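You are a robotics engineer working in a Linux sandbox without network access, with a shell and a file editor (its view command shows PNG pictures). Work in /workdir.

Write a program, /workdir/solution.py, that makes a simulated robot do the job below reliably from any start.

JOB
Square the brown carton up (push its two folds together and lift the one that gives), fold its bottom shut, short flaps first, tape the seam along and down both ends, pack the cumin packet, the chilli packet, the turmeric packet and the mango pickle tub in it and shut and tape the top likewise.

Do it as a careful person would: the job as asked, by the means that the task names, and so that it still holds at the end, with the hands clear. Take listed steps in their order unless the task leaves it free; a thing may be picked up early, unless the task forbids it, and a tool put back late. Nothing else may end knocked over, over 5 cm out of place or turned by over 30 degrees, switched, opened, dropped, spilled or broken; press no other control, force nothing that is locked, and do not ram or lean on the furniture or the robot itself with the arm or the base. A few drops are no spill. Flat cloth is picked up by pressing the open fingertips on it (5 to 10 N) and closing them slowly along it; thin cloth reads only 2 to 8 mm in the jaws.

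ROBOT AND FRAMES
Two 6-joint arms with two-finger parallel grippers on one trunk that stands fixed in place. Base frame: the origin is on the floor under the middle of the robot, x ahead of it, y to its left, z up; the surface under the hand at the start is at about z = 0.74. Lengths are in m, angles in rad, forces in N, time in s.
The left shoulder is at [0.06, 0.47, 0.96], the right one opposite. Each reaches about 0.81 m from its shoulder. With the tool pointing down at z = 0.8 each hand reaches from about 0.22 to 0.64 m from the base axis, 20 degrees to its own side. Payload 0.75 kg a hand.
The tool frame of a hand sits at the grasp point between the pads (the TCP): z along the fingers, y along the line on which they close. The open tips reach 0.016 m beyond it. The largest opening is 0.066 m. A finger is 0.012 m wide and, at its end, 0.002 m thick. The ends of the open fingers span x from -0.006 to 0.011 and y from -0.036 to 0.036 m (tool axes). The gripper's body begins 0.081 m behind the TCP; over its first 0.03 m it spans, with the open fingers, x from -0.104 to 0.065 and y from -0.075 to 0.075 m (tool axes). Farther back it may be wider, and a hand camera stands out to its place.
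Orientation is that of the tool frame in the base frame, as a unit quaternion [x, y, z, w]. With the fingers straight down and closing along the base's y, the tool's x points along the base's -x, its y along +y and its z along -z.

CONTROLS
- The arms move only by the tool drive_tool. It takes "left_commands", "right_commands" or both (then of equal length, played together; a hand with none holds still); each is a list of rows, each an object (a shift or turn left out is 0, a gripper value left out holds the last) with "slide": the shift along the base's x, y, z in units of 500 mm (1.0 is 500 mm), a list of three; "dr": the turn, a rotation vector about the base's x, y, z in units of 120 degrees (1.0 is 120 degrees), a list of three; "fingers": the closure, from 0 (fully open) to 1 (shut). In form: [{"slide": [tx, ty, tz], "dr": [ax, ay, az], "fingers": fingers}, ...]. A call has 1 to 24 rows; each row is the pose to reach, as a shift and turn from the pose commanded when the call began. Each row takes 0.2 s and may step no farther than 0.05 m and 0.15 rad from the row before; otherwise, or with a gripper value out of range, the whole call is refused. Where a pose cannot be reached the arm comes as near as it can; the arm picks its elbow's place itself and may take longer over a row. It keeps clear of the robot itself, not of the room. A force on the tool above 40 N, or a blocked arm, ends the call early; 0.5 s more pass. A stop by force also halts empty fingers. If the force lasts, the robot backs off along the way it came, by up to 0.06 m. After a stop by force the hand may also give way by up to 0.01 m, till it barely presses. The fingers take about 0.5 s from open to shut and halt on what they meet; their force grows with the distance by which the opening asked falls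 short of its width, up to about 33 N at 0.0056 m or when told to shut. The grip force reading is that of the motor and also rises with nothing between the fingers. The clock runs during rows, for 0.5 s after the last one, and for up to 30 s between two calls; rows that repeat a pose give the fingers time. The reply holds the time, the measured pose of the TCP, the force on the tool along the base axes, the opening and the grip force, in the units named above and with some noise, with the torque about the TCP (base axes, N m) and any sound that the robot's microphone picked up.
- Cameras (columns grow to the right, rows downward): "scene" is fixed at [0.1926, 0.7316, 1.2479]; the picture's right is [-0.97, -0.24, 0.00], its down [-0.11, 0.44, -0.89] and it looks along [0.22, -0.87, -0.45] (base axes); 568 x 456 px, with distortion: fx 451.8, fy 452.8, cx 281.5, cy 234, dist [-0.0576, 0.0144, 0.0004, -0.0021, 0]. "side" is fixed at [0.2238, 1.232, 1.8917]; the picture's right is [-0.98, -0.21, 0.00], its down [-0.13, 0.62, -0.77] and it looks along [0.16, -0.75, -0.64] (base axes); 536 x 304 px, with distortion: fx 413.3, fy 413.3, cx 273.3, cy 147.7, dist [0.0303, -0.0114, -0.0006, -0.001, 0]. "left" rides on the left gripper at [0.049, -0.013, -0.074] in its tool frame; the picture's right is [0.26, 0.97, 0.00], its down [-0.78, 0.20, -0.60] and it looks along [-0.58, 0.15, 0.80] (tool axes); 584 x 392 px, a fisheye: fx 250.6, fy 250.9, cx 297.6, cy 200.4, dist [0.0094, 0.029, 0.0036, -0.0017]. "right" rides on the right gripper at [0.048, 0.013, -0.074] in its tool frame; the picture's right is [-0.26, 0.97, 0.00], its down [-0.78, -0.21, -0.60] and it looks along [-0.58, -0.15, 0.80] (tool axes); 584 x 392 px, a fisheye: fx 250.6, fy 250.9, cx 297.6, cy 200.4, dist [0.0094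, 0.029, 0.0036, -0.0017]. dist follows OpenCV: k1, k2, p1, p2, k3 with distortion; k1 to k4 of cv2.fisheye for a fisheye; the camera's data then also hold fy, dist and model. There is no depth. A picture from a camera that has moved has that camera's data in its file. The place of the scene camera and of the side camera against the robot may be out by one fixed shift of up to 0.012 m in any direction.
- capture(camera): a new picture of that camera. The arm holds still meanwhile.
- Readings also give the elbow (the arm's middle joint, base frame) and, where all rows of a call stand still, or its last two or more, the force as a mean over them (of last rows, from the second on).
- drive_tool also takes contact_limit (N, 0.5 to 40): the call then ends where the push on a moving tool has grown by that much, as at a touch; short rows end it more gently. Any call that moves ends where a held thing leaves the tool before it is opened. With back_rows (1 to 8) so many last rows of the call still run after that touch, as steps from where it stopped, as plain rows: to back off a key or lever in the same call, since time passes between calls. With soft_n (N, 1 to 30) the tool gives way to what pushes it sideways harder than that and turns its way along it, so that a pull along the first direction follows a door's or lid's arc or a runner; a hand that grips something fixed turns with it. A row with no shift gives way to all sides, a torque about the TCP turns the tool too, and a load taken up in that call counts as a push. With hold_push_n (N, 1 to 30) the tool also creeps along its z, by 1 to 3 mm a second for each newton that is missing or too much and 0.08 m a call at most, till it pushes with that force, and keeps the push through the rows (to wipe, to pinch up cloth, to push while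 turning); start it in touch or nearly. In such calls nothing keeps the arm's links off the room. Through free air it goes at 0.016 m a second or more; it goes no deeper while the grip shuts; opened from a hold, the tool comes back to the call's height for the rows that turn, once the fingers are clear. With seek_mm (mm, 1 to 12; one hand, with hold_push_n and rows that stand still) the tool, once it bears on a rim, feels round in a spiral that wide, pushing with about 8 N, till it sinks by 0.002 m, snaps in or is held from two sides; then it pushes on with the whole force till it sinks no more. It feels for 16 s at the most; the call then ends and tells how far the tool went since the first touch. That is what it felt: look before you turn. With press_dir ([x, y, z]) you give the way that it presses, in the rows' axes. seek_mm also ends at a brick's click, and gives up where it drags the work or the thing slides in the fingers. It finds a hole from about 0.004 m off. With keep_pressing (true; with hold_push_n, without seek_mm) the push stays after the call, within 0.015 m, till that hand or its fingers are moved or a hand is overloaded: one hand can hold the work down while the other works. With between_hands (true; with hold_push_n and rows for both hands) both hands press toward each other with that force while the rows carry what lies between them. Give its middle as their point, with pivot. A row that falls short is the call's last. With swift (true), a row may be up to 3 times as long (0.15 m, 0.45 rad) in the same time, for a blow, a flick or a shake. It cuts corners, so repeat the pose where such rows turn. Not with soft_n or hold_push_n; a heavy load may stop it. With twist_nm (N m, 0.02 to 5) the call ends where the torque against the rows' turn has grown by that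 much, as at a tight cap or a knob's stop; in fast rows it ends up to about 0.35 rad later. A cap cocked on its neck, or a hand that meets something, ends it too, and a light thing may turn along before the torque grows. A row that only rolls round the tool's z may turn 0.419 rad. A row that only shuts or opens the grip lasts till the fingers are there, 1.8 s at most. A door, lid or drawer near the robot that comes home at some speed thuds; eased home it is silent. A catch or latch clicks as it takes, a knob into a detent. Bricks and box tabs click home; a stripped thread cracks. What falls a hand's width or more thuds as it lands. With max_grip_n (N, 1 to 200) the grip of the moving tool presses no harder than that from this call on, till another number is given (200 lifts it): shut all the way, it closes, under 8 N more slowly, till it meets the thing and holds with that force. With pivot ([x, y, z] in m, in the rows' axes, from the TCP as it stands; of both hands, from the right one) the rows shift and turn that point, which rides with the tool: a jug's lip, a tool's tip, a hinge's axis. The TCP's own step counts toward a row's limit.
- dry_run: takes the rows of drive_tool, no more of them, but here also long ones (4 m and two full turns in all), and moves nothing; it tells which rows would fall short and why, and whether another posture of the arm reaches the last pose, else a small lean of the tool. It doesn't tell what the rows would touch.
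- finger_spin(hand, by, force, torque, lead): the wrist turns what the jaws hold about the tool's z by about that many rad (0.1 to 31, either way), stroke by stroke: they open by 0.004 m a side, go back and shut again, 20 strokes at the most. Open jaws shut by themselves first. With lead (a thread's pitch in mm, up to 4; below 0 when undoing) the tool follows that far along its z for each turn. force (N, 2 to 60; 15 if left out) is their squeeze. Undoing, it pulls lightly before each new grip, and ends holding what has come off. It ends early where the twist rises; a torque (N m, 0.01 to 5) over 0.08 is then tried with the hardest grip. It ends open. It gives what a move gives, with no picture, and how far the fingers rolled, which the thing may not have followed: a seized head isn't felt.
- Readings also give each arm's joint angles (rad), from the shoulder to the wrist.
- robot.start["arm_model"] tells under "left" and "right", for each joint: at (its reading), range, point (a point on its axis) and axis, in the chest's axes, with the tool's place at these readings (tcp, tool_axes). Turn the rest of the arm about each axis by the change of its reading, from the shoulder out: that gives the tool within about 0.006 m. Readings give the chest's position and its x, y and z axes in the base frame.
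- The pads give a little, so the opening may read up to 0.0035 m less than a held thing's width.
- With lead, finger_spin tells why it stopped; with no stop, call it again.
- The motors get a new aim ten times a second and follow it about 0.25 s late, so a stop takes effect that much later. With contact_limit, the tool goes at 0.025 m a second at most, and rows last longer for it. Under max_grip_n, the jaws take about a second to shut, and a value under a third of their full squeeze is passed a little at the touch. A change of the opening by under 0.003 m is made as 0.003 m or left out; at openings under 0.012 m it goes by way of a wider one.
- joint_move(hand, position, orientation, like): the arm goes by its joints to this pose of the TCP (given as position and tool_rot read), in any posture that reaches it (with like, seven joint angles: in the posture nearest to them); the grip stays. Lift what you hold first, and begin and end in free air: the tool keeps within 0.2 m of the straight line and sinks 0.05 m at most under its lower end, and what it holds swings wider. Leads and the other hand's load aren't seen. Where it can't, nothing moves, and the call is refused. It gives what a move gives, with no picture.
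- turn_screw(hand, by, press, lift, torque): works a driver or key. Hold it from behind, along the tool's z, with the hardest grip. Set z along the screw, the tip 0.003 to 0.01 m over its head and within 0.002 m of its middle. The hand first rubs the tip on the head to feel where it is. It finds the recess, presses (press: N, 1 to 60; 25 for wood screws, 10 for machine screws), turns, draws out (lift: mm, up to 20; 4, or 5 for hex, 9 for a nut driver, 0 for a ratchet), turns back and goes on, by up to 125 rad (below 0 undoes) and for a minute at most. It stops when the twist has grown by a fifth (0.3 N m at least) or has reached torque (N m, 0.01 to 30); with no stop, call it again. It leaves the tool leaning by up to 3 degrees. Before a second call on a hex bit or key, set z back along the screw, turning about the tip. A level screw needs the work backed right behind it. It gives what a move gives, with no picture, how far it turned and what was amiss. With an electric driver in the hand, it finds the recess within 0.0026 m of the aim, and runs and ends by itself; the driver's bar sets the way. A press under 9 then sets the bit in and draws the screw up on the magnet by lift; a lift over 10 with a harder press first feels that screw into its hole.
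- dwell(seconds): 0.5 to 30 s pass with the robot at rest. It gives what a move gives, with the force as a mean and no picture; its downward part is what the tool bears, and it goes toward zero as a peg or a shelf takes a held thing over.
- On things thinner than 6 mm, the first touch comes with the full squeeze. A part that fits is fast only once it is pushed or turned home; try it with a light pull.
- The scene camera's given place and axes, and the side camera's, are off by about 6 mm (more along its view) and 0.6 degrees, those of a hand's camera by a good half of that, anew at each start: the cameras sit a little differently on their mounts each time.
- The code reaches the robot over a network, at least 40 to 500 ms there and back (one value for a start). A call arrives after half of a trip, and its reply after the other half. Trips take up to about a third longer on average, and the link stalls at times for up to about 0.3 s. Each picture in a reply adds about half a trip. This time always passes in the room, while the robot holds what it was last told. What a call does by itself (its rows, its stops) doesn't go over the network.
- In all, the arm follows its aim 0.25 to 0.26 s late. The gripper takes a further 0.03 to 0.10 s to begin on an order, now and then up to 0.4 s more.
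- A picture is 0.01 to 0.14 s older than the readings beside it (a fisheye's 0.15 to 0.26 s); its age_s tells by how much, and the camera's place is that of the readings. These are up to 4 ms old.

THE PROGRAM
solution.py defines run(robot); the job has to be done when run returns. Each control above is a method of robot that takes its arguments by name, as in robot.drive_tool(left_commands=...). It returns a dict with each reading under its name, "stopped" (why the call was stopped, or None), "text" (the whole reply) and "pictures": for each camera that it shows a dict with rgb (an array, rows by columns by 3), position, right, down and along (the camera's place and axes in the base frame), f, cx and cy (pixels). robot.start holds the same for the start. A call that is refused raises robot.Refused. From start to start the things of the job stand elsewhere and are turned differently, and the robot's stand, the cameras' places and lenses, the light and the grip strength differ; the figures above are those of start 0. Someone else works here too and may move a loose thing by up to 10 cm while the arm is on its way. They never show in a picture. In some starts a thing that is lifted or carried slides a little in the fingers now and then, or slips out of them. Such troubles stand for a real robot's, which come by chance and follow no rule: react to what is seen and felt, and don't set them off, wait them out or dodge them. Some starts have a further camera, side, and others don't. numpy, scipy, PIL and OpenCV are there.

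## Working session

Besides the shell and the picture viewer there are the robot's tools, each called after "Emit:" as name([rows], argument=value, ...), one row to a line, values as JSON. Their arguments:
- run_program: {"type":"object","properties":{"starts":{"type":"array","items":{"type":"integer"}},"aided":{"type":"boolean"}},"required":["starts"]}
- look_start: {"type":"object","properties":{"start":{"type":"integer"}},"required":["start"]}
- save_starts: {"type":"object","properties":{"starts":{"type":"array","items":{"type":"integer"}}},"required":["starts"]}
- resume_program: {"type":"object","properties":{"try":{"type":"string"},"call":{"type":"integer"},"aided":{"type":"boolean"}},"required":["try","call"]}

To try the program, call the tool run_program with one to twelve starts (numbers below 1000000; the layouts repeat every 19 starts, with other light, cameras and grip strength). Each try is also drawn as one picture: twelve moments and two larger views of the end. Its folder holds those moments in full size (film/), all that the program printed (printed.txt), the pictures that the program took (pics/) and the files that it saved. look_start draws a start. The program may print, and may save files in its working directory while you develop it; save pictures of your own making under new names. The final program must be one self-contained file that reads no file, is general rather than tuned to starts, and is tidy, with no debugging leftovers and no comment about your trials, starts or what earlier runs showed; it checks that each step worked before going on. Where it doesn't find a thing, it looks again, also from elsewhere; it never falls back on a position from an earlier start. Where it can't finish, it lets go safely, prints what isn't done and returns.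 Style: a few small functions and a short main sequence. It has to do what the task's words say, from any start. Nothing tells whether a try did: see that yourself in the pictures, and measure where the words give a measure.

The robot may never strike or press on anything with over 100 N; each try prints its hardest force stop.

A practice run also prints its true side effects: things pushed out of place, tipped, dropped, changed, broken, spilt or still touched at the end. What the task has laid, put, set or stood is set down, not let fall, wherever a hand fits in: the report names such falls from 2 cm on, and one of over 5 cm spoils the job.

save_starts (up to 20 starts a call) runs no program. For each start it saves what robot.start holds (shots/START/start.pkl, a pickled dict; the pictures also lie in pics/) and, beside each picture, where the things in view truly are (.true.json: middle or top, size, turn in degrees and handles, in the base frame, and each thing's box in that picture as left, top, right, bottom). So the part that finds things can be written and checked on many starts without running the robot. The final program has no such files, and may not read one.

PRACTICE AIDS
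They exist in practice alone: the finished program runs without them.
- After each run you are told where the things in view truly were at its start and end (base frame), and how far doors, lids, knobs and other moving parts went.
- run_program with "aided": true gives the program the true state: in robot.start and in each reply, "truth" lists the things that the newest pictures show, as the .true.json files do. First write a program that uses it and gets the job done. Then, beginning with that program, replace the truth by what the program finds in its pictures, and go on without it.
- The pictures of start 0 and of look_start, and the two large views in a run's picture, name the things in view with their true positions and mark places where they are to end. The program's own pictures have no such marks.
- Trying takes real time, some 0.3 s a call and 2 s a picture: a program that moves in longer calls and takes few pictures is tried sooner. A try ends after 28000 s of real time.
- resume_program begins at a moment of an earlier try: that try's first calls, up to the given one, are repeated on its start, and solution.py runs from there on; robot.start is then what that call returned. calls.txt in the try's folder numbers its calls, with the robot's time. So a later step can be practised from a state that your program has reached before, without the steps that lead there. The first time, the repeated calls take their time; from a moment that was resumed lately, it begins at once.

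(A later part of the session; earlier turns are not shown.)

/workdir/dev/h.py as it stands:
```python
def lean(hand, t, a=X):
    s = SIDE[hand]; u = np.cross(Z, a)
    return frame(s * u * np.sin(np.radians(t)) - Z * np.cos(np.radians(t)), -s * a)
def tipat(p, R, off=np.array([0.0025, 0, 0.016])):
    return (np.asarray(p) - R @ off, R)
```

```bash
cd /workdir; ls; ls dev src; cat mk.sh l.sh; cat src/10_motion.py
```

```text
__pycache__
dev
l.sh
mk.sh
pics
runs
shots
solution.py
src
start0
tmp
v.sh
dev:
base0.py
cal.py
cal2.py
cal3.py
cam.py
dbg.py
e1.py
e10.py
e11.py
e12.py
e13.py
e14.py
e15.py
e16.py
e17.py
e18.py
e19.py
e2.py
e3.py
e4.py
e5.py
e6.py
e7.py
e8.py
e9.py
fake.py
fit_sag.py
geo.py
h.py
h2.py
kin.py
kp.py
mont.py
off.py
reach.py
rig.py
s1.py
s2.py
s3.py

src:
10_motion.py
20_camera.py
30_carton.py
#!/bin/bash
# mk.sh [-r RUN CALL] files...
cd /workdir; RES=""
if [ "$1" = "-r" ]; then RES=$(python3 - "$2" "$3" <<'PY'
import sys,pickle,base64,glob
n=int(sys.argv[2]); L=pickle.load(open(f'runs/{sys.argv[1]}/log.pkl','rb'))
e=[e for e in L if e['n']<=n and 'state' in e][-1]
print(f"RESUME = ({n}, {base64.b64encode(pickle.dumps((e['state'],e['memo'],e['TRUTH'])))!r})")
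PY
); shift 3; fi
{ cat src/[0-8]*.py dev/dbg.py dev/h.py "$@"; echo "$RES"; } > solution.py; python3 -m py_compile solution.py; date
#!/bin/bash
# l.sh [run] [n] : compact log
cd /workdir; date; for r in $(ls -d runs/${1:-$(ls runs | tail -1 | cut -c1-3)}*); do echo $r; cat $r/note.txt 2>/dev/null; [ "${2:-40}" != 0 ] && tail -n ${2:-40} $r/say.txt | sed -E 's/([LR]) \[[^]]*\]/\1/g; s/; the commanded pose is now the measured one//' | cut -c1-220; done; true
from itertools import product

import cv2
import numpy as np
from scipy.linalg import block_diag
from scipy.optimize import least_squares
from scipy.spatial import cKDTree
from scipy.spatial.transform import Rotation

HANDS = ('left', 'right')
TABLE = 0.74
X, Y, Z = np.eye(3)


class Failed(Exception):
    """A step that could not be done."""


# ---------------------------------------------------------------- geometry

def unit(v):
    v = np.asarray(v, float)
    return v / np.linalg.norm(v, axis=-1, keepdims=True)


def turn(axis, degrees):
    return Rotation.from_rotvec(np.radians(degrees) * np.asarray(axis, float)).as_matrix()


def rotmat(v):
    return Rotation.from_rotvec(v).as_matrix()


def rotvec(R):
    return Rotation.from_matrix(R).as_rotvec()


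def frame(z, y):
    """Tool axes with the fingers along z, closing along y."""
    z = unit(z)
    y = unit(y - z * np.dot(y, z))
    return np.column_stack([np.cross(y, z), y, z])


def wrap(angle):
    return (angle + np.pi) % (2 * np.pi) - np.pi


# ---------------------------------------------------------------- arm model

SIDE = {'left': -1.0, 'right': 1.0}
UPPER, UPPER_BEND, FOREARM, HAND = 0.30585, 0.19595, 0.3, 0.1997
JOINT_LOW = np.array([-3.05, -1.81, 0.22, -3.05, -1.83, -3.05])
JOINT_HIGH = np.array([3.05, 1.22, 3.10, 3.05, 2.19, 3.05])
JOINT_STEP = np.array([0.08, 0.09, 0.1, 0.14, 0.13, 0.14])
JOINT_PLAY = np.array([0.0044, 0.012, 0.009, 0.003, 0.003, 0.005])
JOINT_SAG = np.array([0.0, 0.044, 0.023, 0.066, 0.054, 0.017])
JOINT_STIFFNESS = np.array([68.0, 220.0, 260.0, 120.0, 150.0, 40.0])

# The errors to be found: each camera's shift and turn on its mount, and for the hands the offsets of the joints.
BIAS = {'left': slice(0, 12), 'right': slice(12, 24), 'scene': slice(24, 30), 'side': slice(30, 36)}
BIAS_SPREAD = np.repeat([0.003, 0.005, 0.02, 0.045] * 2 + [0.009, 0.01] * 2, 3)


def shoulder(hand):
    return np.array([0.06, -0.47 * SIDE[hand], 0.96])


def about_z(a):
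    c, s = np.cos(a), np.sin(a)
    return np.array([[c, -s, 0], [s, c, 0], [0, 0, 1.0]])


def about_y(a):
    c, s = np.cos(a), np.sin(a)
    return np.array([[c, 0, s], [0, 1.0, 0], [-s, 0, c]])


def chain(hand, q):
    """Tool pose, and the axis and a point of each joint."""
    s, base = SIDE[hand], shoulder(hand)
    waist = about_z(s * q[0])
    elbow = base + UPPER * (waist @ about_y(q[1] + UPPER_BEND))[:, 2]
    forearm = waist @ about_y(q[1] + q[2])
    wrist = elbow + FOREARM * forearm[:, 2]
    rolled = forearm @ about_z(s * q[3])
    R = rolled @ about_y(q[4]) @ about_z(s * q[5])
    axes = np.array([s * Z, waist[:, 1], waist[:, 1], s * forearm[:, 2], rolled[:, 1], s * R[:, 2]])
    return wrist + HAND * R[:, 2], R, axes, np.array([base, base, elbow, wrist, wrist, wrist])


def joints_for(hand, p, R, like=None):
    """Joint angles for a tool pose (nearest to like), or None if it is too far."""
    s, w = SIDE[hand], p - HAND * R[:, 2] - shoulder(hand)
    heading, out = np.arctan2(w[1], w[0]), np.hypot(w[0], w[1])
    cosine = (w @ w - UPPER ** 2 - FOREARM ** 2) / (2 * UPPER * FOREARM)
    if abs(cosine) > 1:
        return None
    bend = np.arccos(cosine)
    lean = np.arctan2(out, w[2]) - np.arctan2(FOREARM * np.sin(bend), UPPER + FOREARM * cosine)
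    M = (about_z(heading) @ about_y(lean + bend)).T @ R
    roll, spin = np.arctan2(M[1, 2], M[0, 2]), np.arctan2(M[2, 1], -M[2, 0])
    pitch = np.arccos(np.clip(M[2, 2], -1, 1))
    arm = [s * heading, lean - UPPER_BEND, bend + UPPER_BEND]
    q = np.array(arm + [s * roll, pitch, s * spin])
    like = np.array(arm + [0, 0.3, 0]) if like is None else like
    return min((q, other_wrist(q)), key=lambda q: np.abs(q - like).sum())


def other_wrist(q):
    return np.array([*q[:3], wrap(q[3] + np.pi), -q[4], wrap(q[5] + np.pi)])


def joint_margin(q):
    return -1.0 if q is None else np.minimum(q - JOINT_LOW, JOINT_HIGH - q).min()


def sag(hand, q):
    """How far the joints give under the hand's weight."""
    _, R, axes, points = chain(hand, q)
    weight_at = points[3] + 0.1 * R[:, 2] - 0.012 * R[:, 0]
    return JOINT_SAG * np.einsum('ij,ij->i', np.cross(weight_at - points, -Z), axes)


def give(hand, q, push, at):
    """How far the joints give when a point of the tool pushes with this force."""
    p, R, axes, points = chain(hand, q)
    return np.einsum('ij,ij->i', np.cross(p + R @ at - points, push), axes) / JOINT_STIFFNESS


class Arm:
    """Turns wanted tool poses into commands that allow for the joints' play and sag."""

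    def __init__(self, hand, reply):
        self.hand, self.offset = hand, np.zeros(6)
        self.read(reply)
        self.play = np.zeros(6)
        self.shift, self.twist = np.zeros(3), np.eye(3)
        self.carry()
        self.rest()

    def carry(self, weight=0.0, centre=0 * Z, tip=0 * Z):
        """Notes the weight in the hand, where it acts and with which point it pushes (tool axes)."""
        self.weight, self.centre, self.tip = weight, centre, tip

    def droop(self, q):
        return sag(self.hand, q) - give(self.hand, q, self.weight * Z, self.centre)

    def read(self, reply):
        get = lambda key: np.array(reply[f'{self.hand}_{key}'], float)
        self.joints = np.delete(get('joint angles'), 2)
        self.p, self.R = chain(self.hand, self.joints + self.offset)[:2]
        self.force, self.opening = get('force'), float(get('opening'))

    def correct(self, offset):
        """Takes new errors of the joints' readings; the arm stays where it is."""
        self.q, self.offset = self.q + offset - self.offset, offset
        self.p, self.R = chain(self.hand, self.joints + offset)[:2]
        self.aim = (*self.pose_at(self.q)[:2], self.aim[2])

    def rest(self):
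        """Takes the pose that is read as the wanted one."""
        self.aim, self.q = (self.p, self.R, np.zeros(3)), self.joints + self.offset
        self.sent = chain(self.hand, self.joints - self.droop(self.q))[:2]

    def command(self, p, R, push):
        self.aim = (p, R, push)
        p, R = p + self.shift, self.twist @ R
        q = joints_for(self.hand, p, R, self.q)
        if q is None:
            raise Failed(f'the {self.hand} hand cannot reach {np.round(p, 3)}')
        self.play = np.clip(self.play + 5 * (q - self.q), -JOINT_PLAY, JOINT_PLAY)
        self.q = q
        return chain(self.hand, q - self.offset + self.play - self.droop(q) + give(self.hand, q, push, self.tip))[:2]

    def posture(self, p, R, like):
        q = joints_for(self.hand, p + self.shift, self.twist @ R, like)
        if q is not None and joint_margin(q) < 0:
            q = other_wrist(q)
        if joint_margin(q) < 0:
            raise Failed(f'the {self.hand} hand cannot reach {np.round(p, 3)}')
        return q

    def pose_at(self, q):
        p, R = chain(self.hand, q)[:2]
        return p - self.shift, self.twist.T @ R, np.zeros(3)

    def learn(self):
        """Takes what a move through free air fell short into the next commands."""
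        self.shift = np.clip(self.shift + self.aim[0] - self.p, -0.03, 0.03)
        self.twist = rotmat(np.clip(rotvec(self.aim[1] @ self.R.T @ self.twist), -0.12, 0.12))
        q = joints_for(self.hand, self.aim[0] + self.shift, self.twist @ self.aim[1], self.q)
        self.q = self.q if q is None else q

    def error(self):
        return np.linalg.norm(self.aim[0] - self.p)


class Rig:
    """Both arms and the cameras."""

    def __init__(self, robot):
        self.robot, self.reply, self.heard = robot, robot.start, ''
        self.arm = {hand: Arm(hand, robot.start) for hand in HANDS}
        self.bias, self.certainty = np.zeros(len(BIAS_SPREAD)), np.diag(BIAS_SPREAD ** -2.0)

    def calibrate(self, bias, certainty):
        self.bias, self.certainty = bias, certainty
        for hand, arm in self.arm.items():
            arm.correct(bias[BIAS[hand]][6:])

    def take(self, reply):
        self.reply = reply
        for arm in self.arm.values():
            arm.read(reply)

    def send(self, poses, fingers, options):
        rows = {}
        for hand, path in poses.items():
            p0, R0 = self.arm[hand].sent
            grip = {'fingers': float(fingers[hand])} if hand in fingers else {}
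            rows[f'{hand}_commands'] = [dict(slide=((p - p0) / 0.5).tolist(),
                                             dr=(rotvec(R @ R0.T) / np.radians(120)).tolist(), **grip)
                                        for p, R in path]
        self.take(self.robot.drive_tool(**rows, **options))
        self.heard += self.reply['text'].partition('heard:')[2].split('\n')[0]
        for hand, path in poses.items():
            self.arm[hand].sent = path[-1]

    def follow(self, paths, fingers={}, free=True, **options):
        """Plays equally long lists of close poses; returns why it was stopped, or None."""
        poses = {hand: [self.arm[hand].command(*pose) for pose in path] for hand, path in paths.items()}
        poses = subdivide(poses, {hand: self.arm[hand].sent for hand in poses})
        for k in range(0, len(next(iter(poses.values()))), 24):
            self.send({hand: path[k:k + 24] for hand, path in poses.items()}, fingers, options)
            if self.reply['stopped'] or 'out of reach' in self.reply['text']:
                for hand in poses:
                    self.arm[hand].rest()
                return self.reply['stopped'] or 'out of reach'
        for hand in paths if free is True else free or ():
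            self.arm[hand].learn()

    def move(self, left=None, right=None, fingers={}, step=0.035, spin=0.11, **options):
        """Straight moves through poses (position, axes[, push]); None keeps the last; two hands go in step."""
        ways = {hand: way for hand, way in zip(HANDS, (left, right)) if way}
        last = {hand: self.arm[hand].aim for hand in ways}
        paths = {hand: [] for hand in ways}
        for k in range(max(map(len, ways.values()))):
            goal = {hand: [old if new is None else np.asarray(new, float)
                           for old, new in zip(last[hand], (*way[min(k, len(way) - 1)], np.zeros(3)))]
                    for hand, way in ways.items()}
            count = max(steps_between(last[hand], goal[hand], step, spin) for hand in ways)
            for hand in ways:
                paths[hand] += between(last[hand], goal[hand], count)
            last = goal
        return self.follow(paths, fingers, **options)

    def travel(self, left=None, right=None, fingers={}, **options):
        """Like move, but along straight lines of the joints: for changes of posture in free air."""
        ways = {hand: way for hand, way in zip(HANDS, (left, right)) if way}
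        last = {hand: self.arm[hand].q for hand in ways}
        paths = {hand: [] for hand in ways}
        for k in range(max(map(len, ways.values()))):
            goal = {hand: self.arm[hand].posture(*way[min(k, len(way) - 1)][:2], last[hand]) for hand, way in ways.items()}
            count = max(1, *(int(np.ceil((np.abs(goal[hand] - last[hand]) / JOINT_STEP).max())) for hand in ways))
            for hand in ways:
                paths[hand] += [self.arm[hand].pose_at(q) for q in np.linspace(last[hand], goal[hand], count + 1)[1:]]
            last = goal
        return self.follow(paths, fingers, **options)

    def go(self, hand, *way, fingers=None, **options):
        return self.move(**{hand: way or [(None, None)]}, fingers={} if fingers is None else {hand: fingers}, **options)

    def look(self, camera):
        picture = self.robot.capture(camera=camera)['pictures'][camera]
        return Camera(picture, camera, self.arm[camera].joints if camera in HANDS else None, self.bias)


def steps_between(a, b, step, spin):
    far = max(np.linalg.norm(b[0] - a[0]) / step, np.linalg.norm(rotvec(b[1] @ a[1].T)) / spin,
              *(np.linalg.norm(new - old) / 5 for old, new in zip(a[2:], b[2:])))
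    return max(1, int(np.ceil(far - 1e-6)))


def between(a, b, count):
    v = rotvec(b[1] @ a[1].T)
    return [(a[0] + (b[0] - a[0]) * t, rotmat(v * t) @ a[1], *(old + (new - old) * t for old, new in zip(a[2:], b[2:])))
            for t in np.arange(1, count + 1) / count]


def subdivide(paths, last):
    """Splits the rows that are longer than the controller takes."""
    out = {hand: [] for hand in paths}
    for k in range(len(next(iter(paths.values())))):
        count = max(steps_between(last[hand], path[k], 0.049, 0.147) for hand, path in paths.items())
        for hand, path in paths.items():
            out[hand] += between(last[hand], path[k], count)
        last = {hand: path[k] for hand, path in paths.items()}
    return out
```

```bash
cd /workdir; cat src/20_camera.py src/30_carton.py
```

```text
# ---------------------------------------------------------------- pictures

class Camera:
    """A picture with the place, axes and lens of the camera that took it."""

    def __init__(self, picture, name='scene', joints=None, bias=BIAS_SPREAD * 0):
        self.rgb, self.name, self.joints = picture['rgb'], name, joints
        axes = Rotation.from_matrix(np.column_stack([picture[k] for k in ('right', 'down', 'along')])).as_matrix()
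        p, R = self.carrier(0)
        self.mount = R.T @ (picture['position'] - p), R.T @ axes
        self.p, self.R = self.pose(bias)
        self.f = np.array([picture['f'], picture.get('fy', picture['f'])])
        self.centre = np.array([picture['cx'], picture['cy']])
        self.k, self.fisheye = np.array(picture.get('dist', np.zeros(5)), float), picture.get('model') == 'fisheye'
        smooth = cv2.GaussianBlur(self.rgb.astype(np.float32), (0, 0), 0.7)
        self.light = smooth.max(2)
        self.tint = -np.diff(np.log(smooth + 4), axis=2)

    def carrier(self, offset):
        return (np.zeros(3), np.eye(3)) if self.joints is None else chain(self.name, self.joints + offset)[:2]

    def pose(self, bias):
        own = bias[BIAS[self.name]]
        p, R = self.carrier(own[6:])
        return p + R @ (self.mount[0] + own[:3]), R @ rotmat(own[3:6]) @ self.mount[1]

    def slack(self, bias):
        """How the camera shifts and turns with each of the errors."""
        (p, R), result = self.pose(bias), np.zeros((6, len(bias)))
        for k in range(len(bias))[BIAS[self.name]]:
            q, Q = self.pose(bias + 1e-5 * np.eye(len(bias))[k])
            result[:, k] = np.append(q - p, rotvec(Q @ R.T)) / 1e-5
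        return result

    def pixels(self, local):
        """Where points, given in the camera's axes, show."""
        k = self.k
        if self.fisheye:
            r = np.hypot(local[..., 0], local[..., 1]) + 1e-12
            angle = np.arctan2(r, local[..., 2])
            xy = local[..., :2] * (angle * np.polyval([*k[3::-1], 1], np.minimum(angle ** 2, 3)) / r)[..., None]
        else:
            x, y = np.moveaxis(local[..., :2] / np.maximum(local[..., 2:], 1e-3), -1, 0)
            r2 = np.minimum(x * x + y * y, 2)
            scale = np.polyval([k[4], k[1], k[0], 1], r2)
            xy = np.stack([x * scale + 2 * k[2] * x * y + k[3] * (r2 + 2 * x * x),
                           y * scale + 2 * k[3] * x * y + k[2] * (r2 + 2 * y * y)], -1)
        return xy * self.f + self.centre

    def project(self, points):
        return self.pixels((np.asarray(points, float) - self.p) @ self.R)

    def sample(self, image, pixels):
        """Values of an image at a list or grid of pixels, zero beyond its border."""
        grid = np.atleast_3d(np.asarray(pixels, np.float32).T).T.reshape(-1, np.shape(pixels)[-2], 2)
        values = cv2.remap(np.asarray(image, np.float32), grid[..., 0], grid[..., 1], cv2.INTER_LINEAR)
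        return values.reshape(np.shape(pixels)[:-1] + np.shape(image)[2:])

    def rays(self, pixels):
        flat = (np.reshape(pixels, (-1, 2)) - self.centre) / self.f
        if self.fisheye:
            angle = r = np.hypot(*flat.T) + 1e-12
            for _ in range(8):
                angle = r / np.polyval([*self.k[3::-1], 1], angle ** 2)
            local = np.column_stack([flat * (np.sin(angle) / r)[:, None], np.cos(angle)])
        else:
            local = np.column_stack([cv2.undistortPoints(flat[:, None], np.eye(3), self.k)[:, 0], np.ones(len(flat))])
        return (unit(local) @ self.R.T).reshape(*np.shape(pixels)[:-1], 3)

    def on_plane(self, pixels, z):
        rays = self.rays(pixels)
        return self.p + rays * ((z - self.p[2]) / rays[..., 2])[..., None]


class Outline:
    """The border of the pixels of one tint in a picture."""

    def __init__(self, camera, likeness):
        self.camera, self.likeness = camera, likeness
        inside = (likeness > 0).astype(np.uint8)
        rows, columns = np.nonzero(inside > cv2.erode(inside, np.ones((3, 3), np.uint8)))
        soft = cv2.GaussianBlur(np.clip(likeness, -1, 1), (0, 0), 1.2)
        slope = np.column_stack([cv2.Sobel(soft, cv2.CV_32F, *d)[rows, columns] / 8 for d in ((1, 0), (0, 1))])
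        steep = np.linalg.norm(slope, axis=1)
        keep = steep > 0.1
        self.normals = -slope[keep] / steep[keep, None]
        beyond = np.clip(soft[rows, columns][keep] / steep[keep], -1.5, 1.5)
        self.points = np.column_stack([columns, rows])[keep] + self.normals * beyond[:, None]

    def match(self, pixels, normals, gate):
        """For each pixel the nearest border point that faces the same way, and whether it lies within the gate."""
        if not len(self.points):
            return pixels, np.zeros(len(pixels), bool)
        far, index = cKDTree(np.hstack([self.points, self.normals * gate * 2])).query(np.hstack([pixels, normals * gate * 2]))
        return self.points[index], far < gate


# ---------------------------------------------------------------- fitting shapes made of blocks

WOBBLE = np.repeat([0.0012, 0.004], 3)


def block(centre, axes, size):
    """A block as a 3 x 4 array: its half edges and its centre."""
    return np.column_stack([np.asarray(axes) * np.asarray(size) / 2, centre])


def placed(blocks, p, R):
    return R @ blocks + np.outer(p, [0, 0, 0, 1])


def struck(blocks, origin, points):
    """Whether the rays from origin through the points meet a block."""
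    inverse = np.linalg.inv(blocks[:, :, :3])
    start = np.einsum('bij,bj->bi', inverse, origin - blocks[:, :, 3])[:, None]
    way = (points - origin) @ inverse.transpose(0, 2, 1) + 1e-12
    near, far = (-np.sign(way) - start) / way, (np.sign(way) - start) / way
    return (np.maximum(near.max(2), 0) < far.min(2)).any(0)


def silhouette(blocks, origin):
    """Points of the blocks' outline as seen from origin: block, place on it, and outward direction."""
    index, spots, along = [], [], []
    for b, axis, one, other in product(range(len(blocks)), range(3), (-1, 1), (-1, 1)):
        count = int(np.linalg.norm(blocks[b, :, axis]) / 0.003)
        spots += [[*np.roll([t, one, other], axis), 1] for t in (np.arange(count) * 2 + 1) / max(count, 1) - 1]
        index, along = index + [b] * count, along + [blocks[b, :, axis]] * count
    index, spots = np.array(index), np.array(spots)
    points = np.einsum('nij,nj->ni', blocks[index], spots)
    side = unit(np.cross(points - origin, along))
    free = [sum(struck(blocks, origin, points + side * s * d) for d in (0.0004, 0.004)) == 0 for s in (1, -1)]
    keep = free[0] != free[1]
    return index[keep], spots[keep], (side * np.where(free[0], 1, -1)[:, None])[keep]


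def misfit(outline, blocks, changes, gate):
    """How far the blocks' outline lies from the picture's, and how that changes with the shape and the camera."""
    camera = outline.camera
    index, spots, side = silhouette(blocks, camera.p)
    points = np.einsum('nij,nj->ni', blocks[index], spots)
    pixels = camera.project(points)
    slope = (camera.project(points[:, None] + 1e-4 * np.eye(3)) - pixels[:, None]) / 1e-4
    along = np.einsum('ni,nij->nj', np.cross(side, points - camera.p), slope)
    normals = unit(along[:, ::-1] * [1, -1])
    normals *= np.sign(np.einsum('ni,nij,nj->n', side, slope, normals))[:, None]
    found, near = outline.match(pixels, normals, gate)
    pull = np.einsum('nij,nj->ni', slope, normals)
    by_shape = np.einsum('ni,knij,nj->nk', pull, changes[:, index], spots)
    by_camera = -np.hstack([pull, np.cross(points - camera.p, pull)])
    return ((found - pixels) * normals).sum(1)[near], by_shape[near], by_camera[near], near.mean()


def fit(rig, shape, guess, spread, outlines, gates=(24, 16, 11, 8, 6, 4, 3, 3), learn=False):
    """Fits shape(values) and the cameras' errors to outlines; gives the values and the share of the outline found."""
    guess, spread = np.asarray(guess, float), np.asarray(spread, float)
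    n, m = len(guess), len(guess) + len(rig.bias)
    start = np.concatenate([guess, rig.bias, np.zeros(6 * len(outlines))])
    prior = block_diag(np.diag(spread ** -2), rig.certainty, *[np.diag(WOBBLE ** -2)] * len(outlines))
    x, slacks = start.copy(), [outline.camera.slack(rig.bias) for outline in outlines]
    for gate in gates:
        blocks = shape(x[:n])
        changes = np.array([(shape(x[:n] + step) - blocks) / step.sum() for step in np.diag(spread / 100)])
        rows, gaps, shares = [], [], []
        for k, outline in enumerate(outlines):
            (p, R), wobble = outline.camera.pose(x[n:m]), x[m:].reshape(-1, 6)[k]
            outline.camera.p, outline.camera.R = p + wobble[:3], rotmat(wobble[3:]) @ R
            gap, by_shape, by_camera, share = misfit(outline, blocks, changes, gate)
            rows.append(np.hstack([by_shape, by_camera @ slacks[k], np.kron(np.eye(len(outlines))[k], by_camera)]))
            gaps, shares = gaps + [gap], shares + [share]
        J, gap, step = np.vstack(rows), np.concatenate(gaps), x * 0
        for _ in range(4):
            weighted = J.T / (max(gate / 2, 2) ** 2 + 9 * (gap - J @ step) ** 2)
            certainty = weighted @ J + prior
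            step = np.linalg.solve(certainty, weighted @ gap + prior @ (start - x))
        x += step
    if learn:
        rig.calibrate(x[n:m], np.linalg.inv(np.linalg.inv(certainty)[n:m, n:m]))
    return x[:n], np.array(shares)


# ---------------------------------------------------------------- the carton's shape

LENGTH, WIDTH, HEIGHT, FLAP, CARD = 0.21, 0.15, 0.101, 0.076, 0.0035


def carton_blocks(corner=90.0, upper=(0, 0, 0, 0), lower=(0, 0, 0, 0)):
    """Walls and flaps about the carton's middle, the seam along x; flaps in the order -y, +x, +y, -x."""
    long, short = X * LENGTH, turn(Z, corner) @ X * WIDTH
    blocks = []
    for k, (edge, middle) in enumerate(((long, -short / 2), (short, long / 2), (-long, short / 2), (-short, -long / 2))):
        along, size = unit(edge), np.linalg.norm(edge)
        out = np.cross(along, Z)
        middle = middle + out * CARD / 2
        blocks.append(block(middle, np.column_stack([along, out, Z]), (size + CARD, CARD, HEIGHT)))
        for end, angle in ((Z, np.radians(upper[k])), (-Z, np.radians(lower[k]))):
            way = end * np.cos(angle) - out * np.sin(angle)
            hinge = middle + end * (HEIGHT / 2 - 0.004 * (k % 2))
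            blocks.append(block(hinge + way * FLAP / 2, np.column_stack([along, np.cross(along, way), way]), (size - 0.005, CARD, FLAP)))
    return np.array(blocks)


def lying_carton(p, yaw, corner=2.0):
    """The carton on its lower long wall, whose middle is at p."""
    R = turn(Z, yaw) @ np.column_stack([-Y, Z, -X])
    return placed(carton_blocks(corner), np.append(p[:2], TABLE + CARD) + R @ turn(Z, corner) @ X * WIDTH / 2, R)
```

```bash
cd /workdir; cat dev/dbg.py dev/h.py dev/h2.py dev/s1.py
```

```text
# ---- development logging (never part of the final program)
import pickle, traceback
def say(*a):
    with open('say.txt', 'a') as f: print(*a, file=f)
def r3(x, n=3): return np.round(np.asarray(x, float), n).tolist()
RIG = []; LOG = []; TRUTH = {}; NCALL = [0]
def _note(o):
    for t in o.get('truth') or []: TRUTH[t['name'].replace('brown carton ', '')] = dict(t, n=NCALL[0])
def _extra(o):
    return ' | '.join(l for l in o['text'].split('\n') if not l.startswith(('left_', 'right_', 'chest', 'time_s', 'left joints', 'right joints', 'stops so far', 'truth', 'heard')))[:230]
def tline():
    c = TRUTH.get('brown carton')
    if not c: return ''
    return f"C {c['centre']} {c['yaw']:.0f} {c.get('tilt')} " + ' '.join(f"{''.join(w[0] for w in k.split())}={v['now']:.1f}" for k, v in sorted(TRUTH.items()) if 'now' in v and v['n'] == NCALL[0] and (abs(v['now']) > 3.5) and abs(v['now'] - 89) > 2 and k not in ('back wall', 'right wall'))
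class Spy:
    def __init__(s, robot): s.r = robot; s.start = robot.start; s.Refused = robot.Refused; _note(robot.start)
    def __getattr__(s, name):
        def call(**kw):
            o = getattr(s.r, name)(**kw); NCALL[0] += 1; _note(o)
            LOG.append(dict(n=NCALL[0], name=name, kw=kw, o={k: v for k, v in o.items() if k != 'pictures'}, pic=(o.get('pictures') or {}).get(kw.get('camera')), cam=kw.get('camera'), bias=RIG[0].bias if RIG else None))
            return o
        return call
_follow = Rig.follow
def _logged(s, paths, fingers={}, free=True, **options):
    aims = {h: v[-1] for h, v in paths.items()}
    n0 = len(s.heard); out = _follow(s, paths, fingers, free, **options)
    line = f"#{NCALL[0]} {s.reply['time_s']:.0f}s"
    for h in HANDS if BOTH[0] else aims:
        p, R = aims.get(h, s.arm[h].aim)[:2]
        a = s.arm[h]
        line += f" {h[0].upper()} {r3(p)} e{r3((a.p - p) * 1000, 0)} {np.degrees(np.linalg.norm(rotvec(a.R @ R.T))):.0f}d F{r3(a.force, 0)} o{a.opening*1000:.0f}".replace('.0,', ',').replace('.0]', ']').replace(', ', ',')
    _state(s); LOG[-1]['TRUTH'] = dict(TRUTH)
    if not QUIET[0]: say(line, tline(), _extra(s.reply), s.heard[n0:])
    return out
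Rig.follow = _logged
def _state(rig):
    LOG[-1]['state'] = {h: dict(a.__dict__) for h, a in rig.arm.items()}; MEMO['bias'] = rig.bias, rig.certainty
    LOG[-1]['memo'] = pickle.dumps(MEMO)
MEMO = {}; QUIET = [False]; BOTH = [False]
def note(*a):
    with open("note.txt", "a") as f: print(*a, file=f)
def run(robot):
    if 'RESUME' in globals(): NCALL[0] = RESUME[0]
    rig = Rig(Spy(robot)); RIG.append(rig)
    if 'RESUME' in globals():
        import base64
        st, memo, truth = pickle.loads(base64.b64decode(RESUME[1]))
        MEMO.update(pickle.loads(memo))
        for k, v in truth.items(): TRUTH.setdefault(k, v)
        for h, d in st.items(): rig.arm[h].__dict__.update(d)
        rig.bias, rig.certainty = MEMO.get('bias', (rig.bias, rig.certainty))
        if 'left_position' in robot.start: rig.take(robot.start)
    try: trial(rig)
    except Exception: say(traceback.format_exc()); print(traceback.format_exc()[-300:])
    pickle.dump(LOG, open('log.pkl', 'wb'))
def expect(c, yaw): pass
def lean(hand, t, a=X):
    s = SIDE[hand]; u = np.cross(Z, a)
    return frame(s * u * np.sin(np.radians(t)) - Z * np.cos(np.radians(t)), -s * a)
def tipat(p, R, off=np.array([0.0025, 0, 0.016])):
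    return (np.asarray(p) - R @ off, R)
def cpos():
    c = np.array(TRUTH['brown carton']['centre']); c[2] = TABLE; return c
def drag(rig, goal):
    for _ in range(3):
        c = cpos(); yaw = TRUTH['brown carton']['yaw'] + 90; d = goal - c
        if np.linalg.norm(d) < 0.012 and abs(yaw) < 3: return
        def poses(c, yaw, dz):
            a = turn(Z, yaw) @ X; u = np.cross(Z, a)
            return [tipat(c + u * 0.05 + Z * (0.008 + dz), lean('left', 20, a))], [tipat(c - u * 0.10 + Z * (0.012 + dz), lean('right', 20, a))]
        rig.move(*poses(c, yaw, 0.06), fingers={'left': 0.3, 'right': 0.3})
        rig.move(*poses(c, yaw, 0.012))
        rig.move(*poses(c, yaw, -0.001), free=False, step=0.01)
        rig.move(*poses(goal + unit(d) * 0.008, 0, -0.001), free=False, step=0.012, spin=0.05)
        rig.move(*poses(goal, 0, 0.04), free=False)
def edge_pose(hand, kind, t, w, fold, gap, z):
    """pose whose lowest fingertip corner is at height z and whose pushing tip is gap outside the fold"""
    s = SIDE[hand]
    R = lean(hand, t) if kind == 'a' else frame(s * Y * np.sin(np.radians(t)) - Z * np.cos(np.radians(t)), Y)
    C = np.array([[x, y, 0.016] for x in (-0.006, 0.011) for y in (-w / 2 - 0.003, -w / 2, w / 2, w / 2 + 0.003)]) @ R.T
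    low = C[:, 2].min(); near = C[C[:, 2] < low + 0.009]
    return np.array([fold[0], fold[1] - s * gap - s * (s * near[:, 1]).max(), TABLE + z - low]), R
def vee(c, alpha, t, w, b, out=0.0, down=0.0):
    """right hand: lower fingertip on the right wall, b from the fold"""
    a, t = np.radians(alpha), np.radians(t)
    tip = c + np.array([0, -0.105 - (0.15 - b) * np.cos(a) - out * np.sin(a), 0.003 + (0.15 - b) * np.sin(a) - out * np.cos(a) - down])
    R = frame(Y * np.sin(t) - Z * np.cos(t), Y)
    return tip - R @ [0.0025, -w / 2, 0.016], R
def feel_down(rig, hands, step=0.003, most=0.03):
    """lowers the hands in small steps till each bears on something"""
    todo = list(hands)
    for _ in range(int(most / step)):
        rig.move(**{h: [(rig.arm[h].aim[0] - Z * step, None)] for h in todo}, free=False)
        todo = [h for h in todo if not (rig.arm[h].p[2] - rig.arm[h].aim[0][2] > 0.0015 and rig.arm[h].force[2] > 9)]
        if not todo: return True
def fold_at(alpha):
    a = np.radians(alpha)
    return np.array([0, -0.15 * np.cos(a), 0.15 * np.sin(a)])
def arc_push(alpha, force):
    d = Y * 0.21 - fold_at(alpha)
    return unit(d) * force
def open_up(rig):
    gy = TRUTH['blue tape gun']['centre'][1]
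    QUIET[0] = True; drag(rig, np.array([0.335, gy + 0.35, TABLE])); BOTH[0] = True
    c = cpos(); l, r = rig.arm['left'], rig.arm['right']
    L = lambda gap, z: [edge_pose('left', 'u', 45, 0, c + Y * 0.105, gap, z)]
    Rr = lambda gap, z: [edge_pose('right', 'a', 31, 0, c - Y * 0.255, gap, z)]
    rig.move(L(0.008, 0.04), Rr(0.010, 0.05), fingers={'left': 1, 'right': 1})
    rig.move(L(0.008, 0.009), Rr(0.010, 0.009), step=0.015)
    feel_down(rig, HANDS)
    z = r.p[2] - Rr(0, 0)[0][0][2] + 0.001
    rig.move(None, Rr(0.010, z + 0.001), free=False)
    rig.go('right', *Rr(0.006, z), step=0.004)
    for k in range(8):
        rig.go('right', (r.aim[0] + Y * 0.008 + Z * (Rr(0, z)[0][0][2] - r.p[2]) * 0.6, None), free=False, step=0.004)
        if r.aim[0][1] - r.p[1] > 0.007: break
    hinge = r.p - fold_at(2); QUIET[0] = False
    rig.move([(None, None, -Y * 10)], [(r.p, None, Y * 15)], free=False)
    for al, f in ((10, 20), (20, 18), (35, 15), (50, 14)):
        rig.move([(None, None, -Y * f * 0.7)], [(hinge + fold_at(al), None, arc_push(al, f))], free=False, step=0.008)
    MEMO['hinge'] = hinge; MEMO['stop'] = l.aim[:2]
    return hinge

def square(rig):
    hinge = open_up(rig); l, r = rig.arm['left'], rig.arm['right']; R0 = r.aim[1]
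    rig.move([(None, None, -Y * 4)], [(hinge + fold_at(al), None, arc_push(al, 7)) for al in (60, 70, 80, 88)], free=False, step=0.014)
    rig.move([(None, None)], [(hinge + fold_at(90), None, Y * 4 - Z * 11)], free=False, step=0.014)
    B = hinge + R0 @ [-0.005, 0, 0.016]; MEMO['B'] = B; say('B', r3(B), r3(cpos() + [0, -0.105, 0.0035]))
    Rl = frame(-Y * np.sin(np.radians(36)) - Z * np.cos(np.radians(36)), Y)
    top = lambda al, dz: tipat(np.array([B[0], B[1] + 0.075, TABLE + 0.007 + dz]) + fold_at(al), Rl)
    rig.go('left', (l.aim[0] + Y * 0.02 + Z * 0.015, None), (l.aim[0] + Y * 0.05 + Z * 0.17, None), top(94, 0.03), top(94, 0.012))
    feel_down(rig, ['left'])
    dz = l.p[2] - top(90, 0)[0][2]
    rig.move([(*top(al, dz), -Z * 8) for al in (100, 104)], [(hinge + fold_at(al), None, Y * 3 - Z * 3) for al in (96, 100)], free=False, step=0.012)
    rig.go('right', (r.p + [0, -0.02, 0.015], None), (r.p + [0, -0.1, 0.05], None), free=False)
    BOTH[0] = False
    rig.go('left', *[(*top(al, dz), -Z * 8) for al in (112, 120, 128, 136)], free=False, step=0.012)
    rig.robot.dwell(seconds=3)
    rig.go('left', *[(*top(al, dz + up), -Z * f) for al, up, f in ((125, 0, 4), (112, 0, 3), (100, 0.002, 0), (94, 0.008, 0), (94, 0.04, 0))], free=False, step=0.016)
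    note('rest', TRUTH['left wall']['now'], r3(cpos()))
def clamp_pose(hand, mid, half, roll, yaw=0):
    s = SIDE[hand]; Q = turn(Z, yaw)
    R = Q @ turn(Y, roll - 60) @ frame(s * Y, s * Z)
    return tipat(mid - Q @ Y * s * half, R)
def stand_up(rig):
    l, r = rig.arm['left'], rig.arm['right']
    al = TRUTH['left wall']['now']; yaw = TRUTH['brown carton']['yaw'] + 90
    mid = cpos() + Z * 0.09 - Y * 0.087 / np.tan(np.radians(al))
    P = lambda mid, half, roll, yaw=0, f=0: [[(*clamp_pose(h, mid, half, roll, yaw), turn(Z, yaw) @ Y * SIDE[h] * f)] for h in HANDS]
    BOTH[0] = True
    rig.move(*P(mid + Z * 0.12, 0.15, 0, yaw), fingers={'left': 0, 'right': 0})
    rig.move(*P(mid, 0.135, 0, yaw))
    rig.move(*P(mid, 0.106, 0, yaw, 8), free=False, step=0.008)
    high = mid + Z * 0.085
    rig.move(*P(mid + Z * 0.03, 0.106, 0, yaw, 8), free=False, step=0.015)
    rig.move(*P(high, 0.106, 25, 0, 8), free=False, step=0.015)
    rig.move(*P(high, 0.106, 90, 0, 8), free=False, step=0.015)
    low = np.array([0.35, high[1] - 0.03, TABLE + 0.1255])
    rig.move(*P(low + Z * 0.012, 0.106, 90, 0, 8), free=False, step=0.015)
    rig.move(*P(low - Z * 0.002, 0.106, 90, 0, 8), free=False, step=0.005)
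    rig.move(*P(low, 0.15, 90, 0, 0), free=False, step=0.01)
def flap_pose(hand, hinge, inward, angle, radius, t, off=0.0):
    a = np.radians(angle)
    along, normal = Z * np.cos(a) + inward * np.sin(a), Z * np.sin(a) - inward * np.cos(a)
    R = frame(inward * np.sin(np.radians(t)) - Z * np.cos(np.radians(t)), np.cross(Z, inward))
    C = np.array([[-0.005, 0, 0.016], [0.010, 0, 0.016]]) @ R.T
    return hinge + along * radius + normal * (0.0035 + off) - C[np.argmin(C @ normal)], R
def flaps(): return {k.replace(' flap', ''): round(v['now']) for k, v in TRUTH.items() if 'flap' in k and abs(v['now']) > 2}
def box():
    t = TRUTH['inside']
    return np.array(t['top']) * [1, 1, 0], t['yaw']
def swing(rig, goal):
    c, yaw = box(); by = -(yaw + 180); by = (by + 180) % 360 - 180
    pose = lambda c, a, z: (c + turn(Z, a) @ Y * 0.0765 + Z * z, turn(Z, a) @ frame(-Z, Y))
    rig.move([(rig.arm['left'].p * [1, 1, 0] + Z * 1.05, None), pose(c, -by, 1.03)], [([0.33, -0.25, 1.02], frame(-Z, Y))], fingers={'left': 0.3})
    rig.go('left', pose(c, -by, 0.975), step=0.015)
    rig.go('left', fingers=1, free=False)
    rig.go('left', *[pose(c + (goal - c) * t, -by * (1 - t), 0.977) for t in np.linspace(0.1, 1, 10)], free=False, step=0.015, spin=0.08)
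    rig.go('left', fingers=0.3, free=False)
    rig.go('left', pose(goal, 0, 1.03))
def long_flaps(rig, rim, hold=3):
    c, yaw = box(); u = turn(Z, (yaw + 90) % 180 - 90) @ Y
    def go(L, **k):
        Q = [[flap_pose(h, c + Z * rim - u * SIDE[h] * 0.075, u * SIDE[h], a, 0.046, 47, off) for h in HANDS] for a, off in L]
        return rig.move([q[0] for q in Q], [q[1] for q in Q], **k)
    rig.move([(flap_pose('left', c + Z * 1.0 + u * 0.075, -u, 0, 0.046, 47, 0.04))], [(flap_pose('right', c + Z * 1.0 - u * 0.075, u, 0, 0.046, 47, 0.04))], fingers={'left': 1, 'right': 1})
    go([(0, 0.02)])
    for L in ([(0, 0.003), (15, 0)], [(30, 0), (45, 0)], [(60, 0), (75, 0), (92, -0.002)]):
        if go(L, free=False, step=0.01): break
    rig.robot.dwell(seconds=hold); a = flaps()
    go([(70, 0), (50, 0.005), (30, 0.02)], free=False, step=0.015); note('long', a, flaps())
```

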